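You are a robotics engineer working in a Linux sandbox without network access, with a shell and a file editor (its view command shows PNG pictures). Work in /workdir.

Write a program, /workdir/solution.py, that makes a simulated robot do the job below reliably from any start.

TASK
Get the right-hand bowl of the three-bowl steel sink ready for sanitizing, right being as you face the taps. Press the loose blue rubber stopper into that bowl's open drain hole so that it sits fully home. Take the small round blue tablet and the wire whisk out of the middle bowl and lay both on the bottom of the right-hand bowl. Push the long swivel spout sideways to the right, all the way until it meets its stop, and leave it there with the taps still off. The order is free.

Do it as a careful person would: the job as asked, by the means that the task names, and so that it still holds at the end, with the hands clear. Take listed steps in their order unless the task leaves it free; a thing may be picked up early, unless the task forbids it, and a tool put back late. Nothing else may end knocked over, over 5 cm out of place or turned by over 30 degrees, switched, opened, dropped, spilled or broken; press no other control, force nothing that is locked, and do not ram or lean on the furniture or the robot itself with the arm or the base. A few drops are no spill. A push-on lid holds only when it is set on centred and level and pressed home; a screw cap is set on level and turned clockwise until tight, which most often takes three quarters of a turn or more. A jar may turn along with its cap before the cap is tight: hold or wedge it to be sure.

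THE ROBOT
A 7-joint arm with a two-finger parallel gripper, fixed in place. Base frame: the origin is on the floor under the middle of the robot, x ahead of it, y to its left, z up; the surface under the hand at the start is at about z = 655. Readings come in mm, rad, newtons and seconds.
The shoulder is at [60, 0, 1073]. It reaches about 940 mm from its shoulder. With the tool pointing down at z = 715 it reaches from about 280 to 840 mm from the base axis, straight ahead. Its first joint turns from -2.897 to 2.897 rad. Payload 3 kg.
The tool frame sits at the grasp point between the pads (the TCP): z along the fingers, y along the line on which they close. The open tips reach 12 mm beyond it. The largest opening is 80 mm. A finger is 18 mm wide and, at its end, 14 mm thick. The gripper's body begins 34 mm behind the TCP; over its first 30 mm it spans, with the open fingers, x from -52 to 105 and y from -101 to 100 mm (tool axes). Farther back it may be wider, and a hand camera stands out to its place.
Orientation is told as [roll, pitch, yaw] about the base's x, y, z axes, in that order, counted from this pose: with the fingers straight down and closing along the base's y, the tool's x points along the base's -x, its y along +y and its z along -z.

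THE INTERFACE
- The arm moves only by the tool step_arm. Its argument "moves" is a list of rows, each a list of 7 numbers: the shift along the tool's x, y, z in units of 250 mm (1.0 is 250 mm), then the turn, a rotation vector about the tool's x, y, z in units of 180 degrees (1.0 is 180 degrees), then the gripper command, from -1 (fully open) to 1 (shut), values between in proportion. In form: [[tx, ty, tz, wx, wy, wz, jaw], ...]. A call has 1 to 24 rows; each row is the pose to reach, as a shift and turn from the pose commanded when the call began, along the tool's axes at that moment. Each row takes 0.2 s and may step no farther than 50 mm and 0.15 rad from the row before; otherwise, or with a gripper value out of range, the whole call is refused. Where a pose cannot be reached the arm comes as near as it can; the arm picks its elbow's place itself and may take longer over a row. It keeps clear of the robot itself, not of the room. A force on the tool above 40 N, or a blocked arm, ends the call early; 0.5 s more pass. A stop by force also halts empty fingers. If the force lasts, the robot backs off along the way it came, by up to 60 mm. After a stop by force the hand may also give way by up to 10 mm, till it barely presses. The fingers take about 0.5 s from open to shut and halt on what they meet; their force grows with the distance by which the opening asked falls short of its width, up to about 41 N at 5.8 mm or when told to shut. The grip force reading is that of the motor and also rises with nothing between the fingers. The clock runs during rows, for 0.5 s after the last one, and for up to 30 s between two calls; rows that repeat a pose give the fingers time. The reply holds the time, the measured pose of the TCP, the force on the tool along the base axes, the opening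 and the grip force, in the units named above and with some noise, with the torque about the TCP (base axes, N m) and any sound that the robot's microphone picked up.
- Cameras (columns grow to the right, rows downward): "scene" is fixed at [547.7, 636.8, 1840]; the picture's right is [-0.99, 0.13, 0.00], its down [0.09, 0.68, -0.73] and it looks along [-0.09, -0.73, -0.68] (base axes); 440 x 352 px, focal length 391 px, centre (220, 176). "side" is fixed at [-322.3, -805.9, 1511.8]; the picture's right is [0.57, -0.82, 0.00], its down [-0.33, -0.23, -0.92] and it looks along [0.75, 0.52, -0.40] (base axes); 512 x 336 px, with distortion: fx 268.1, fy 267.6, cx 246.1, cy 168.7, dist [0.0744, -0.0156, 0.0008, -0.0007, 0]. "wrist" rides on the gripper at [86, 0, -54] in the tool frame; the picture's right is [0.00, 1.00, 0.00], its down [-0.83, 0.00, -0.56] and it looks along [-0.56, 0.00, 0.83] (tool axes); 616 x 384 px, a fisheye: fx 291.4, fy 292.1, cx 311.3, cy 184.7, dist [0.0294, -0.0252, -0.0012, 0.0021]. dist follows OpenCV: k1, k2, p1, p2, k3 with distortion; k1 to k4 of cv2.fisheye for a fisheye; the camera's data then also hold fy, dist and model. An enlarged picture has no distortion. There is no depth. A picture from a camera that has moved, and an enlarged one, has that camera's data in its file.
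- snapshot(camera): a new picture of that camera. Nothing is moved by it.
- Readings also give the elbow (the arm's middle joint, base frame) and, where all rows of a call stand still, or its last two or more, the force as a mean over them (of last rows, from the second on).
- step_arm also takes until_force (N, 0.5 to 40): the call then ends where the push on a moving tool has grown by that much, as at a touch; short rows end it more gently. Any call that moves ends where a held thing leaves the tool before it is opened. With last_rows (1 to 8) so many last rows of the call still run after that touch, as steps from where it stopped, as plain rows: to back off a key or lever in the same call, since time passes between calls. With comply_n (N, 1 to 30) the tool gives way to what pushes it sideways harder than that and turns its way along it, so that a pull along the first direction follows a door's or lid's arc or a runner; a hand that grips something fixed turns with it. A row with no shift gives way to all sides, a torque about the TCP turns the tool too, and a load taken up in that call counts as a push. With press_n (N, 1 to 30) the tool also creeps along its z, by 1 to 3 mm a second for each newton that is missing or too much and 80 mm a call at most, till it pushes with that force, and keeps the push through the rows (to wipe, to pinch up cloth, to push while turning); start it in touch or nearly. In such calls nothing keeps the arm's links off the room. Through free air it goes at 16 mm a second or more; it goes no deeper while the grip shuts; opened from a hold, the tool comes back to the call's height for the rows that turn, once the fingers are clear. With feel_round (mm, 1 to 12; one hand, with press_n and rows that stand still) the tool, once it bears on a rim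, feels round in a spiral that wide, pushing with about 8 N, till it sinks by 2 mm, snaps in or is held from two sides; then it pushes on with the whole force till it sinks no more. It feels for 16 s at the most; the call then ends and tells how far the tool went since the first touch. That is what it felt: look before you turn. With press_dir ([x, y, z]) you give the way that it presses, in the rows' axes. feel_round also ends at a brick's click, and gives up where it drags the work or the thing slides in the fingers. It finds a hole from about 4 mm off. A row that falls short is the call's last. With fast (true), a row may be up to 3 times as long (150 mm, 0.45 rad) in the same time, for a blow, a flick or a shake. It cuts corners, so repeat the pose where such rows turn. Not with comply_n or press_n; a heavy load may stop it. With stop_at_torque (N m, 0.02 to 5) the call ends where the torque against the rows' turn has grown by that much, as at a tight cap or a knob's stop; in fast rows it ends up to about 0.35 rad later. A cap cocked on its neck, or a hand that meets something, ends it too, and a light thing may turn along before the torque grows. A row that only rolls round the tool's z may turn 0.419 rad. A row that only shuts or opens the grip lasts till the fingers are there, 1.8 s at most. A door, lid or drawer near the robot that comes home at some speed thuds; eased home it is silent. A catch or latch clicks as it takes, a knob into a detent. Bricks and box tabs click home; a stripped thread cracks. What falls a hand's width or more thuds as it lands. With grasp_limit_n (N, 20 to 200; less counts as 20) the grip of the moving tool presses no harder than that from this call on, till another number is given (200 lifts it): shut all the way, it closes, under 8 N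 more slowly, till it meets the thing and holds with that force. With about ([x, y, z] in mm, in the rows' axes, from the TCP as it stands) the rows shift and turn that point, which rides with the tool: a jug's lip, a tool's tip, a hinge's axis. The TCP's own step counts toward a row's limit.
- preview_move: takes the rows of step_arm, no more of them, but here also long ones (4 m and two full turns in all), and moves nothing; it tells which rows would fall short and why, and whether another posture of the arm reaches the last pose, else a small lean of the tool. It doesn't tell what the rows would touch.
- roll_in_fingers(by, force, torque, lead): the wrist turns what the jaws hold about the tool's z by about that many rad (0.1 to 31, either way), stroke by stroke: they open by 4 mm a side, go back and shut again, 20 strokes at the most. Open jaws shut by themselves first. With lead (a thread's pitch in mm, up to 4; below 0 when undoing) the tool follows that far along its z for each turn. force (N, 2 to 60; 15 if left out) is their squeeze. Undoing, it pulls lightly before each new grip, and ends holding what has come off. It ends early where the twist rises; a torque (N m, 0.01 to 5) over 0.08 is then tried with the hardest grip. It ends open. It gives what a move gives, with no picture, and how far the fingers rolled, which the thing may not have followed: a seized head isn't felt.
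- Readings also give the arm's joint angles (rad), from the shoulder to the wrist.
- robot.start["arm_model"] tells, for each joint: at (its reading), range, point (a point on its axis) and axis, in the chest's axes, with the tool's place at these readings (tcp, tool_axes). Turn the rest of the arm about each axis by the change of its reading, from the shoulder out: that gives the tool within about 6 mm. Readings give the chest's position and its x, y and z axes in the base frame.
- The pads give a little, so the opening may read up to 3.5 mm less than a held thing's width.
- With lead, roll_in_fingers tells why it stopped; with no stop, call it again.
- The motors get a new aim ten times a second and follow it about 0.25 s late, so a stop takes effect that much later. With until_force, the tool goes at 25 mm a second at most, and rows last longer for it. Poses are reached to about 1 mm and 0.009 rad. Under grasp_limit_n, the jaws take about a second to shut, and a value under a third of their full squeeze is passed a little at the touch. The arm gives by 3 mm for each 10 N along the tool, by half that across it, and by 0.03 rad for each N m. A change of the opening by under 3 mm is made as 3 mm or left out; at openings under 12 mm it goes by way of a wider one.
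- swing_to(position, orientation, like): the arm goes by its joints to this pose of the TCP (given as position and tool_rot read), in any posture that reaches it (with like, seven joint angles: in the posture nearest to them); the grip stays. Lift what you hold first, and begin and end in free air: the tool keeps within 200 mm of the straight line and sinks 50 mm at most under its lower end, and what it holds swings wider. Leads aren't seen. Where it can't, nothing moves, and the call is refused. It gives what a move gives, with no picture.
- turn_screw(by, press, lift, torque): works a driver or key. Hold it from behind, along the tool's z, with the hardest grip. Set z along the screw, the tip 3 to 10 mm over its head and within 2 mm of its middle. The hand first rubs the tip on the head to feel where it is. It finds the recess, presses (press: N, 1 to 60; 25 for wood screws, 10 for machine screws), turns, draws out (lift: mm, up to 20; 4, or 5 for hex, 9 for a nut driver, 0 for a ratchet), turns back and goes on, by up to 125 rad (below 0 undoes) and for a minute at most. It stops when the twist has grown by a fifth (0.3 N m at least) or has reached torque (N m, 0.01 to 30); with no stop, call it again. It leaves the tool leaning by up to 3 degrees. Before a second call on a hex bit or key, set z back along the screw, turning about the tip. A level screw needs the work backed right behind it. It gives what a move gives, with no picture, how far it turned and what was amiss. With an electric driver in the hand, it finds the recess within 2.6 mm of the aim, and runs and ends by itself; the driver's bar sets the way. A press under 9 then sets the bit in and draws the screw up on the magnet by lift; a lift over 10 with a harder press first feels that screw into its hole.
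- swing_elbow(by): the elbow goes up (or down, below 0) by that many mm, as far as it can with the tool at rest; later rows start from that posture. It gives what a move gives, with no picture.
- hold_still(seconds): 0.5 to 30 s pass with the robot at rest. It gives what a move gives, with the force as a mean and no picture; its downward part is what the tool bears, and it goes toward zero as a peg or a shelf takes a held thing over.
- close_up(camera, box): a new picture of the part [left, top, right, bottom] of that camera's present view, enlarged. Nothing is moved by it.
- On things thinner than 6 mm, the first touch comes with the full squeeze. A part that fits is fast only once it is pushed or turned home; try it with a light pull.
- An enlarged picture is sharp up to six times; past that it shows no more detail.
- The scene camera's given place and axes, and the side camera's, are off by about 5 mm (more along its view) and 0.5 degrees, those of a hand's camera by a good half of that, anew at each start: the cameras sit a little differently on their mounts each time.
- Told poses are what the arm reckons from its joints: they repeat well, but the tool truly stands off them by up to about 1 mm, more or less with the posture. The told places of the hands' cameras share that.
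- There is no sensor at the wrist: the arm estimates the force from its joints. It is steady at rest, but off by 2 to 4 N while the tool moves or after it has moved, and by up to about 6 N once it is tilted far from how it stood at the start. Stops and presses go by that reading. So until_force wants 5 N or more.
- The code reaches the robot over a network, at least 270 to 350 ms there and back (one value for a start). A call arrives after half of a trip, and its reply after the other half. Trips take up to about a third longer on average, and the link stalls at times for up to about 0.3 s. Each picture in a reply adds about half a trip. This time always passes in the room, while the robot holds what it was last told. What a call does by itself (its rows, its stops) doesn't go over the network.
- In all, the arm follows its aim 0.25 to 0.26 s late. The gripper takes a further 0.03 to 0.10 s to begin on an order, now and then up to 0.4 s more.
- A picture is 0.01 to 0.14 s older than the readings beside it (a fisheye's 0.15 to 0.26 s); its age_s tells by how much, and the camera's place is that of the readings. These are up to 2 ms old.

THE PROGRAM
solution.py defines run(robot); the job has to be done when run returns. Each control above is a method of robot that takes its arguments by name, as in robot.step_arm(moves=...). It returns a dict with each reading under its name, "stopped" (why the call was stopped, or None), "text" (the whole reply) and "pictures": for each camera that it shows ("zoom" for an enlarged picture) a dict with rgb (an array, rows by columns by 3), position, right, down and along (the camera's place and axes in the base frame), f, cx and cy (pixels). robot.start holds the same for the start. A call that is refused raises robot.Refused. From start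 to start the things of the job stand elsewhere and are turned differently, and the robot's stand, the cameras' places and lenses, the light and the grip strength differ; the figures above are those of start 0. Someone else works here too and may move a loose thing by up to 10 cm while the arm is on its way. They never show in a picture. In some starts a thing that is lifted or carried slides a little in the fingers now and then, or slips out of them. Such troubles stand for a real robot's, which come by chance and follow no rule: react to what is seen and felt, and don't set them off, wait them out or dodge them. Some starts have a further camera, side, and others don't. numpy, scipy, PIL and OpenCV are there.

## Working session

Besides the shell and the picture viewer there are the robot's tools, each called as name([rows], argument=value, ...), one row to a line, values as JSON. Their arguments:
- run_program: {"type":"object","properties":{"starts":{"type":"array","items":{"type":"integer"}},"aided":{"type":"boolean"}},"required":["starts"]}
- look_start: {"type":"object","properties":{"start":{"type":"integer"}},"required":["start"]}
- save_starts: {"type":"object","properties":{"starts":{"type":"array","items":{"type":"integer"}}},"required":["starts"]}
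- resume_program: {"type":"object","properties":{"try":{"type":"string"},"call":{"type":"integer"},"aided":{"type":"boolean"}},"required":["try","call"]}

Start 0 reads:
time: 0.0
position: [288.3, -345.8, 1411.9]
tool_rot: [-0.002, 0.0, -0.002]
ft_force: [0.0, 0.0, 0.0]
wrist_torque: [0.0, 0.0, 0.0]
opening: 80.0
grasp_force: 0.1
joint angles: [-0.915, -0.257, -0.056, 1.447, -0.016, 1.95, -0.972]
elbow: [56.1, -1.9, 1400.0]
chest position: [0.1, 0.1, 1073.1]
chest axes: [[1.0, 0.0, 0.0], [0.0, 1.0, 0.0], [0.0, 0.0, 1.0]]
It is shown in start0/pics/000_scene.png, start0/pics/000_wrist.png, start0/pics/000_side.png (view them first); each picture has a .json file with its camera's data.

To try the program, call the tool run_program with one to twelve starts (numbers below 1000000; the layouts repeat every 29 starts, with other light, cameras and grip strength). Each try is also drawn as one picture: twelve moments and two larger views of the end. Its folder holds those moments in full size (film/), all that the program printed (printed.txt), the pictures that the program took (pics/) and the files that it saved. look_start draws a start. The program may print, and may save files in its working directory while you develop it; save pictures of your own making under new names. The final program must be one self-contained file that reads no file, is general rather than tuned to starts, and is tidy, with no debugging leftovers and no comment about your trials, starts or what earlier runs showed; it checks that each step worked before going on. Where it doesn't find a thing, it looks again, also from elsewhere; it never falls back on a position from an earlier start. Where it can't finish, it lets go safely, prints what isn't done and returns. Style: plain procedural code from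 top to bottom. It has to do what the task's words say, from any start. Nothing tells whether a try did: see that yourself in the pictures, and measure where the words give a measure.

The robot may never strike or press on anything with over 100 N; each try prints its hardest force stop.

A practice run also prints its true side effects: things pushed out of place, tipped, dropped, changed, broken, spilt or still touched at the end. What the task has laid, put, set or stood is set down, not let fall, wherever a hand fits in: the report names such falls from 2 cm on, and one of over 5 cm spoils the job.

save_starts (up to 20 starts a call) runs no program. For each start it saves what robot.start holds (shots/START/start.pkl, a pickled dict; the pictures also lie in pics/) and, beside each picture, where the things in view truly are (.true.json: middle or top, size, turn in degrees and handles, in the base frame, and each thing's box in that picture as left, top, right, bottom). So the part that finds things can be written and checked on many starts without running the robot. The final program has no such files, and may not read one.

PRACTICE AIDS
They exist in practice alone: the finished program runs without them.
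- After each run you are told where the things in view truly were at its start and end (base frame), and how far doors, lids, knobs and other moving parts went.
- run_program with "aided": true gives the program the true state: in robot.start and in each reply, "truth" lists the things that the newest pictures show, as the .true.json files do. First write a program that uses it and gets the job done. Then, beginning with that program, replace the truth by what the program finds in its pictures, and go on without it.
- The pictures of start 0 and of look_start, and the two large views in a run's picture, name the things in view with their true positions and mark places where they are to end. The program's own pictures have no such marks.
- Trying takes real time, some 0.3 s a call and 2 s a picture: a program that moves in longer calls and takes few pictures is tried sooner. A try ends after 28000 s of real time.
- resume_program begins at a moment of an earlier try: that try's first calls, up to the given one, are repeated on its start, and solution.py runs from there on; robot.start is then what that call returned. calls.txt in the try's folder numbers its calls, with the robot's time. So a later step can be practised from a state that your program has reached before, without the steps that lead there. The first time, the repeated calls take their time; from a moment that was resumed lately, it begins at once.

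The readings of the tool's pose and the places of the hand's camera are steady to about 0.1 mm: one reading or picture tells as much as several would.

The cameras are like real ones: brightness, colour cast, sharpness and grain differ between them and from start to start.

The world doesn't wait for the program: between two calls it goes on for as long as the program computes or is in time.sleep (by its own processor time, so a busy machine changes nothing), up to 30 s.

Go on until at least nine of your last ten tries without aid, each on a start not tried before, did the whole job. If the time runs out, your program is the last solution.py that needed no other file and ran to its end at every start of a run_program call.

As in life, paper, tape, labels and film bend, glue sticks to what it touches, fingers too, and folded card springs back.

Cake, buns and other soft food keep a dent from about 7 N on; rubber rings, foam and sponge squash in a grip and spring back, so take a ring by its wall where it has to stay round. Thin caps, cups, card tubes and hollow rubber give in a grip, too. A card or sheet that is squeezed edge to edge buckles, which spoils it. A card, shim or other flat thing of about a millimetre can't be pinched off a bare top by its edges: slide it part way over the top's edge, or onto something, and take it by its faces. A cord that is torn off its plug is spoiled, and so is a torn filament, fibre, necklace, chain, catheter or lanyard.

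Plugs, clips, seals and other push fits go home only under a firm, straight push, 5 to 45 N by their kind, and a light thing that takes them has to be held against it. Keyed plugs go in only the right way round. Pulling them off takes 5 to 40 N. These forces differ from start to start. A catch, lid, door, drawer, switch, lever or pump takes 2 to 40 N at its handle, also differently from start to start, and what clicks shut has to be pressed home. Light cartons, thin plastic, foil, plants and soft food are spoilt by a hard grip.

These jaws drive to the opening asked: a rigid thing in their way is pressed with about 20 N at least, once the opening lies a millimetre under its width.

```bash
cd /workdir && ls -laR . | head -50 && cat start0/pics/*.json | head -150; nproc; free -g; python3 -c "import cv2, scipy, numpy; print(cv2.__version__, scipy.__version__, numpy.__version__)"
```

```text
.:
total 16
drwxr-xr-x  4 agent agent 4096 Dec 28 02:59 .
drwxr-xr-x 22 root  root  4096 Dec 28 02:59 ..
drwxr-xr-x  2 agent agent 4096 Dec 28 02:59 pics
drwxr-xr-x  3 agent agent 4096 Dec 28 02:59 start0

./pics:
total 8
drwxr-xr-x 2 agent agent 4096 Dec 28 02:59 .
drwxr-xr-x 4 agent agent 4096 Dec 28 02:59 ..

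./start0:
total 12
drwxr-xr-x 3 agent agent 4096 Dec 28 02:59 .
drwxr-xr-x 4 agent agent 4096 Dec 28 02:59 ..
drwxr-xr-x 2 agent agent 4096 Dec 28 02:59 pics

./start0/pics:
total 848
drwxr-xr-x 2 agent agent   4096 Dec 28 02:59 .
drwxr-xr-x 3 agent agent   4096 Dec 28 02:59 ..
-rw-r--r-- 1 agent agent    196 Jan  1  1970 000_scene.json
-rw-r--r-- 1 agent agent 241996 Jan  1  1970 000_scene.png
-rw-r--r-- 1 agent agent    274 Jan  1  1970 000_side.json
-rw-r--r-- 1 agent agent 250657 Jan  1  1970 000_side.png
-rw-r--r-- 1 agent agent    272 Jan  1  1970 000_wrist.json
-rw-r--r-- 1 agent agent 347519 Jan  1  1970 000_wrist.png
{"position": [547.7, 636.8, 1840.0], "right": [-0.9917, 0.1286, 0.0], "down": [0.0876, 0.6752, -0.7324], "along": [-0.0942, -0.7263, -0.6808], "f": 390.6, "cx": 220.0, "cy": 176.0, "age_s": 0.041}{"position": [-322.3, -805.9, 1511.8], "right": [0.5677, -0.8232, 0.0], "down": [-0.3304, -0.2279, -0.9159], "along": [0.754, 0.52, -0.4014], "f": 268.1, "cx": 246.1, "cy": 168.7, "fy": 267.6, "dist": [0.0744, -0.0156, 0.0008, -0.0007, 0], "model": "radial", "age_s": 0.042}{"position": [202.1, -346.8, 1464.7], "right": [0.0017, 1.0, -0.0016], "down": [0.8263, -0.0005, 0.5632], "along": [0.5632, -0.0023, -0.8263], "f": 291.4, "cx": 311.3, "cy": 184.7, "fy": 292.1, "dist": [0.0294, -0.0252, -0.0012, 0.0021], "model": "fisheye", "age_s": 0.24}2
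               total        used        free      shared  buff/cache   available
Mem:               3           0           3           0           0           3
Swap:              0           0           0
4.12.0 1.16.1 2.3.5
```

View /workdir/start0/pics/000_scene.png

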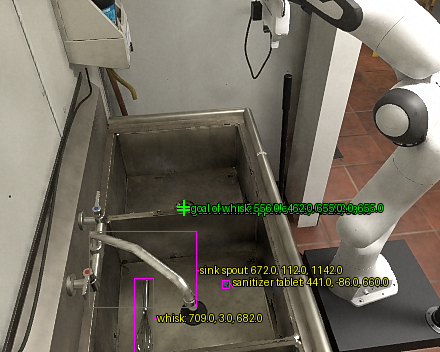

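View /workdir/start0/pics/000_wrist.png

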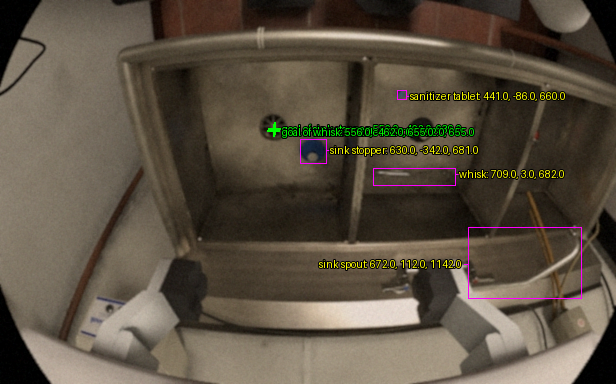

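View /workdir/start0/pics/000_side.png

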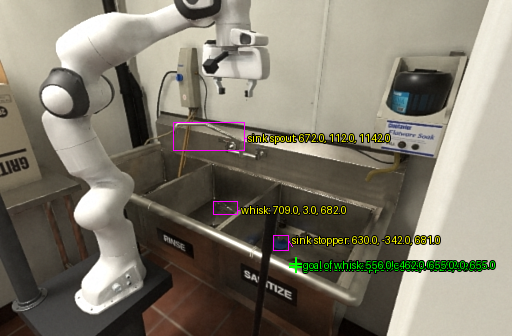

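save_starts(starts=[0,1,2,3,4,5,6,7,8,9,10,11,12,13,14,15,16,17,18,19])

```text
shots/0: start.pkl, pics/000_scene.true.json, pics/000_wrist.true.json, pics/000_side.true.json
shots/1: start.pkl, pics/000_scene.true.json, pics/000_wrist.true.json, pics/000_side.true.json
shots/2: start.pkl, pics/000_scene.true.json, pics/000_wrist.true.json, pics/000_side.true.json
shots/3: start.pkl, pics/000_scene.true.json, pics/000_wrist.true.json, pics/000_side.true.json
shots/4: start.pkl, pics/000_scene.true.json, pics/000_wrist.true.json, pics/000_side.true.json
shots/5: start.pkl, pics/000_scene.true.json, pics/000_wrist.true.json, pics/000_side.true.json
shots/6: start.pkl, pics/000_scene.true.json, pics/000_wrist.true.json, pics/000_side.true.json
shots/7: start.pkl, pics/000_scene.true.json, pics/000_wrist.true.json, pics/000_side.true.json
shots/8: start.pkl, pics/000_scene.true.json, pics/000_wrist.true.json, pics/000_side.true.json
shots/9: start.pkl, pics/000_scene.true.json, pics/000_wrist.true.json, pics/000_side.true.json
shots/10: start.pkl, pics/000_scene.true.json, pics/000_wrist.true.json, pics/000_side.true.json
shots/11: start.pkl, pics/000_scene.true.json, pics/000_wrist.true.json, pics/000_side.true.json
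shots/12: start.pkl, pics/000_scene.true.json, pics/000_wrist.true.json, pics/000_side.true.json
shots/13: start.pkl, pics/000_scene.true.json, pics/000_wrist.true.json, pics/000_side.true.json
shots/14: start.pkl, pics/000_scene.true.json, pics/000_wrist.true.json, pics/000_side.true.json
shots/15: start.pkl, pics/000_scene.true.json, pics/000_wrist.true.json, pics/000_side.true.json
shots/16: start.pkl, pics/000_scene.true.json, pics/000_wrist.true.json, pics/000_side.true.json
shots/17: start.pkl, pics/000_scene.true.json, pics/000_wrist.true.json, pics/000_side.true.json
shots/18: start.pkl, pics/000_scene.true.json, pics/000_wrist.true.json, pics/000_side.true.json
shots/19: start.pkl, pics/000_scene.true.json, pics/000_wrist.true.json, pics/000_side.true.json
```

```bash
cd /workdir && ls -R shots/0 && cat shots/0/pics/000_wrist.true.json && echo && cat shots/0/pics/000_scene.true.json && python3 -c "
import pickle
d=pickle.load(open('shots/0/start.pkl','rb'))
for k,v in d.items():
    if k=='pictures':
        for c,p in v.items(): print(c,{a:(b if a!='rgb' else b.shape) for a,b in p.items()})
    else: print(k,repr(v))
"
```

```text
shots/0:
pics
start.pkl

shots/0/pics:
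000_scene.json
000_scene.png
000_scene.true.json
000_side.json
000_side.png
000_side.true.json
000_wrist.json
000_wrist.png
000_wrist.true.json
{"time_s": 0.0, "things": [{"name": "sink stopper", "centre": [630.0, -342.0, 681.0], "size": [82.0, 82.0, 52.0], "yaw": -168.0, "tilt": 0, "foot_top_z": [655.0, 707.0], "box": [300, 139, 326, 163]}, {"name": "sanitize sink drain", "top": [556.0, -462.0, 639.0], "size": [90.0, 90.0], "yaw": -90.0}, {"name": "sanitizer tablet", "centre": [441.0, -86.0, 660.0], "size": [23.0, 23.0, 11.0], "yaw": -74.0, "tilt": 0, "foot_top_z": [655.0, 666.0], "box": [397, 90, 406, 99]}, {"name": "sanitize sink", "top": [556.0, -462.0, 655.0], "size": [398.0, 450.0], "yaw": -90.0}, {"name": "whisk", "centre": [709.0, 3.0, 682.0], "size": [289.0, 56.0, 53.0], "yaw": 89.0, "tilt": 0, "foot_top_z": [655.0, 708.0], "handles": [[709.0, -77.0, 669.0]], "box": [373, 168, 455, 185]}, {"name": "sink spout", "centre": [672.0, 112.0, 1142.0], "handles": [[612.0, 176.0, 1182.0]], "moves": "turns", "axis": [0.0, 0.0, 1.0], "pivot": [788.0, -12.0, 1007.0], "now": -45.0, "shut_open": [-52.0, 52.0], "box": [468, 227, 581, 298]}]}
{"time_s": 0.0, "things": [{"name": "sink stopper", "centre": [630.0, -342.0, 681.0], "size": [82.0, 82.0, 52.0], "yaw": -168.0, "tilt": 0, "foot_top_z": [655.0, 707.0]}, {"name": "sanitize sink drain", "top": [556.0, -462.0, 639.0], "size": [90.0, 90.0], "yaw": -90.0}, {"name": "sanitizer tablet", "centre": [441.0, -86.0, 660.0], "size": [23.0, 23.0, 11.0], "yaw": -74.0, "tilt": 0, "foot_top_z": [655.0, 666.0], "box": [222, 280, 229, 288]}, {"name": "sanitize sink", "top": [556.0, -462.0, 655.0], "size": [398.0, 450.0], "yaw": -90.0}, {"name": "whisk", "centre": [709.0, 3.0, 682.0], "size": [289.0, 56.0, 53.0], "yaw": 89.0, "tilt": 0, "foot_top_z":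 [655.0, 708.0], "handles": [[709.0, -77.0, 669.0]], "box": [134, 278, 153, 352]}, {"name": "sink spout", "centre": [672.0, 112.0, 1142.0], "handles": [[612.0, 176.0, 1182.0]], "moves": "turns", "axis": [0.0, 0.0, 1.0], "pivot": [788.0, -12.0, 1007.0], "now": -45.0, "shut_open": [-52.0, 52.0], "box": [89, 231, 196, 307]}]}stopped None
text 'time: 0.0\nposition: [288.3, -345.8, 1411.9]\ntool_rot: [-0.002, 0.0, -0.002]\nft_force: [0.0, 0.0, 0.0]\nwrist_torque: [0.0, 0.0, 0.0]\nopening: 80.0\ngrasp_force: 0.1\njoint angles: [-0.915, -0.257, -0.056, 1.447, -0.016, 1.95, -0.972]\nelbow: [56.1, -1.9, 1400.0]\nchest position: [0.1, 0.1, 1073.1]\nchest axes: [[1.0, 0.0, 0.0], [0.0, 1.0, 0.0], [0.0, 0.0, 1.0]]'
time 0.0
position [288.3, -345.8, 1411.9]
tool_rot [-0.002, 0.0, -0.002]
ft_force [0.0, 0.0, 0.0]
wrist_torque [0.0, 0.0, 0.0]
opening 80.0
grasp_force 0.1
joint angles [-0.915, -0.257, -0.056, 1.447, -0.016, 1.95, -0.972]
elbow [56.1, -1.9, 1400.0]
chest position [0.1, 0.1, 1073.1]
chest axes [[1.0, 0.0, 0.0], [0.0, 1.0, 0.0], [0.0, 0.0, 1.0]]
scene {'position': array([ 547.7,  636.8, 1840. ]), 'right': array([-0.9917,  0.1286,  0.    ]), 'down': array([ 0.0876,  0.6752, -0.7324]), 'along': array([-0.0942, -0.7263, -0.6808]), 'f': 390.6, 'cx': 220.0, 'cy': 176.0, 'age_s': 0.041, 'rgb': (352, 440, 3)}
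wrist {'position': array([ 202.1, -346.8, 1464.7]), 'right': array([ 0.0017,  1.    , -0.0016]), 'down': array([ 8.263e-01, -5.000e-04,  5.632e-01]), 'along': array([ 0.5632, -0.0023, -0.8263]), 'f': 291.4, 'cx': 311.3, 'cy': 184.7, 'fy': 292.1, 'dist': array([ 0.0294, -0.0252, -0.0012,  0.0021]), 'model': 'fisheye', 'age_s': 0.24, 'rgb': (384, 616, 3)}
side {'position': array([-322.3, -805.9, 1511.8]), 'right': array([ 0.5677, -0.8232,  0.    ]), 'down': array([-0.3304, -0.2279, -0.9159]), 'along': array([ 0.754 ,  0.52  , -0.4014]), 'f': 268.1, 'cx': 246.1, 'cy': 168.7, 'fy': 267.6, 'dist': array([ 0.0744, -0.0156,  0.0008, -0.0007,  0.    ]), 'model': 'radial', 'age_s': 0.042, 'rgb': (336, 512, 3)}
arm_model {'at': [-0.9142, -0.25674, -0.05498, 1.44688, -0.01553, 1.94901, -0.97215], 'range': [[-2.86234, 2.86234], [-1.72788, 1.72788], [-2.86234, 2.86234], [0.10472, 3.03687], [-2.86234, 2.86234], [-0.57596, 3.12414], [-3.64774, 2.07694]], 'point': [[60.0, 0.0, 0.0], [60.0, 0.0, 0.0], [11.0, 63.6, 305.6], [56.1, -2.3, 326.6], [238.5, -272.4, 545.7], [238.5, -272.4, 545.7], [288.1, -345.4, 438.9]], 'axis': [[0.0, 0.0, 1.0], [0.792, 0.6105, 0.0], [-0.155, 0.2011, 0.9672], [0.8233, 0.5674, 0.014], [0.5227, -0.7675, 0.3712], [0.8267, 0.5627, -0.0005], [0.0007, -0.002, -1.0]], 'slides': [False, False, False, False, False, False, False], 'tcp': [288.2, -345.6, 338.9], 'tool_axes': [[-1.0, 0.001, -0.0007], [0.001, 1.0, -0.002], [0.0007, -0.002, -1.0]]}
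```

save_starts(starts=[20,21,22,23,24,25,26,27,28])

```text
shots/20: start.pkl, pics/000_scene.true.json, pics/000_wrist.true.json, pics/000_side.true.json
shots/21: start.pkl, pics/000_scene.true.json, pics/000_wrist.true.json, pics/000_side.true.json
shots/22: start.pkl, pics/000_scene.true.json, pics/000_wrist.true.json, pics/000_side.true.json
shots/23: start.pkl, pics/000_scene.true.json, pics/000_wrist.true.json, pics/000_side.true.json
shots/24: start.pkl, pics/000_scene.true.json, pics/000_wrist.true.json, pics/000_side.true.json
shots/25: start.pkl, pics/000_scene.true.json, pics/000_wrist.true.json, pics/000_side.true.json
shots/26: start.pkl, pics/000_scene.true.json, pics/000_wrist.true.json, pics/000_side.true.json
shots/27: start.pkl, pics/000_scene.true.json, pics/000_wrist.true.json, pics/000_side.true.json
shots/28: start.pkl, pics/000_scene.true.json, pics/000_wrist.true.json, pics/000_side.true.json
```

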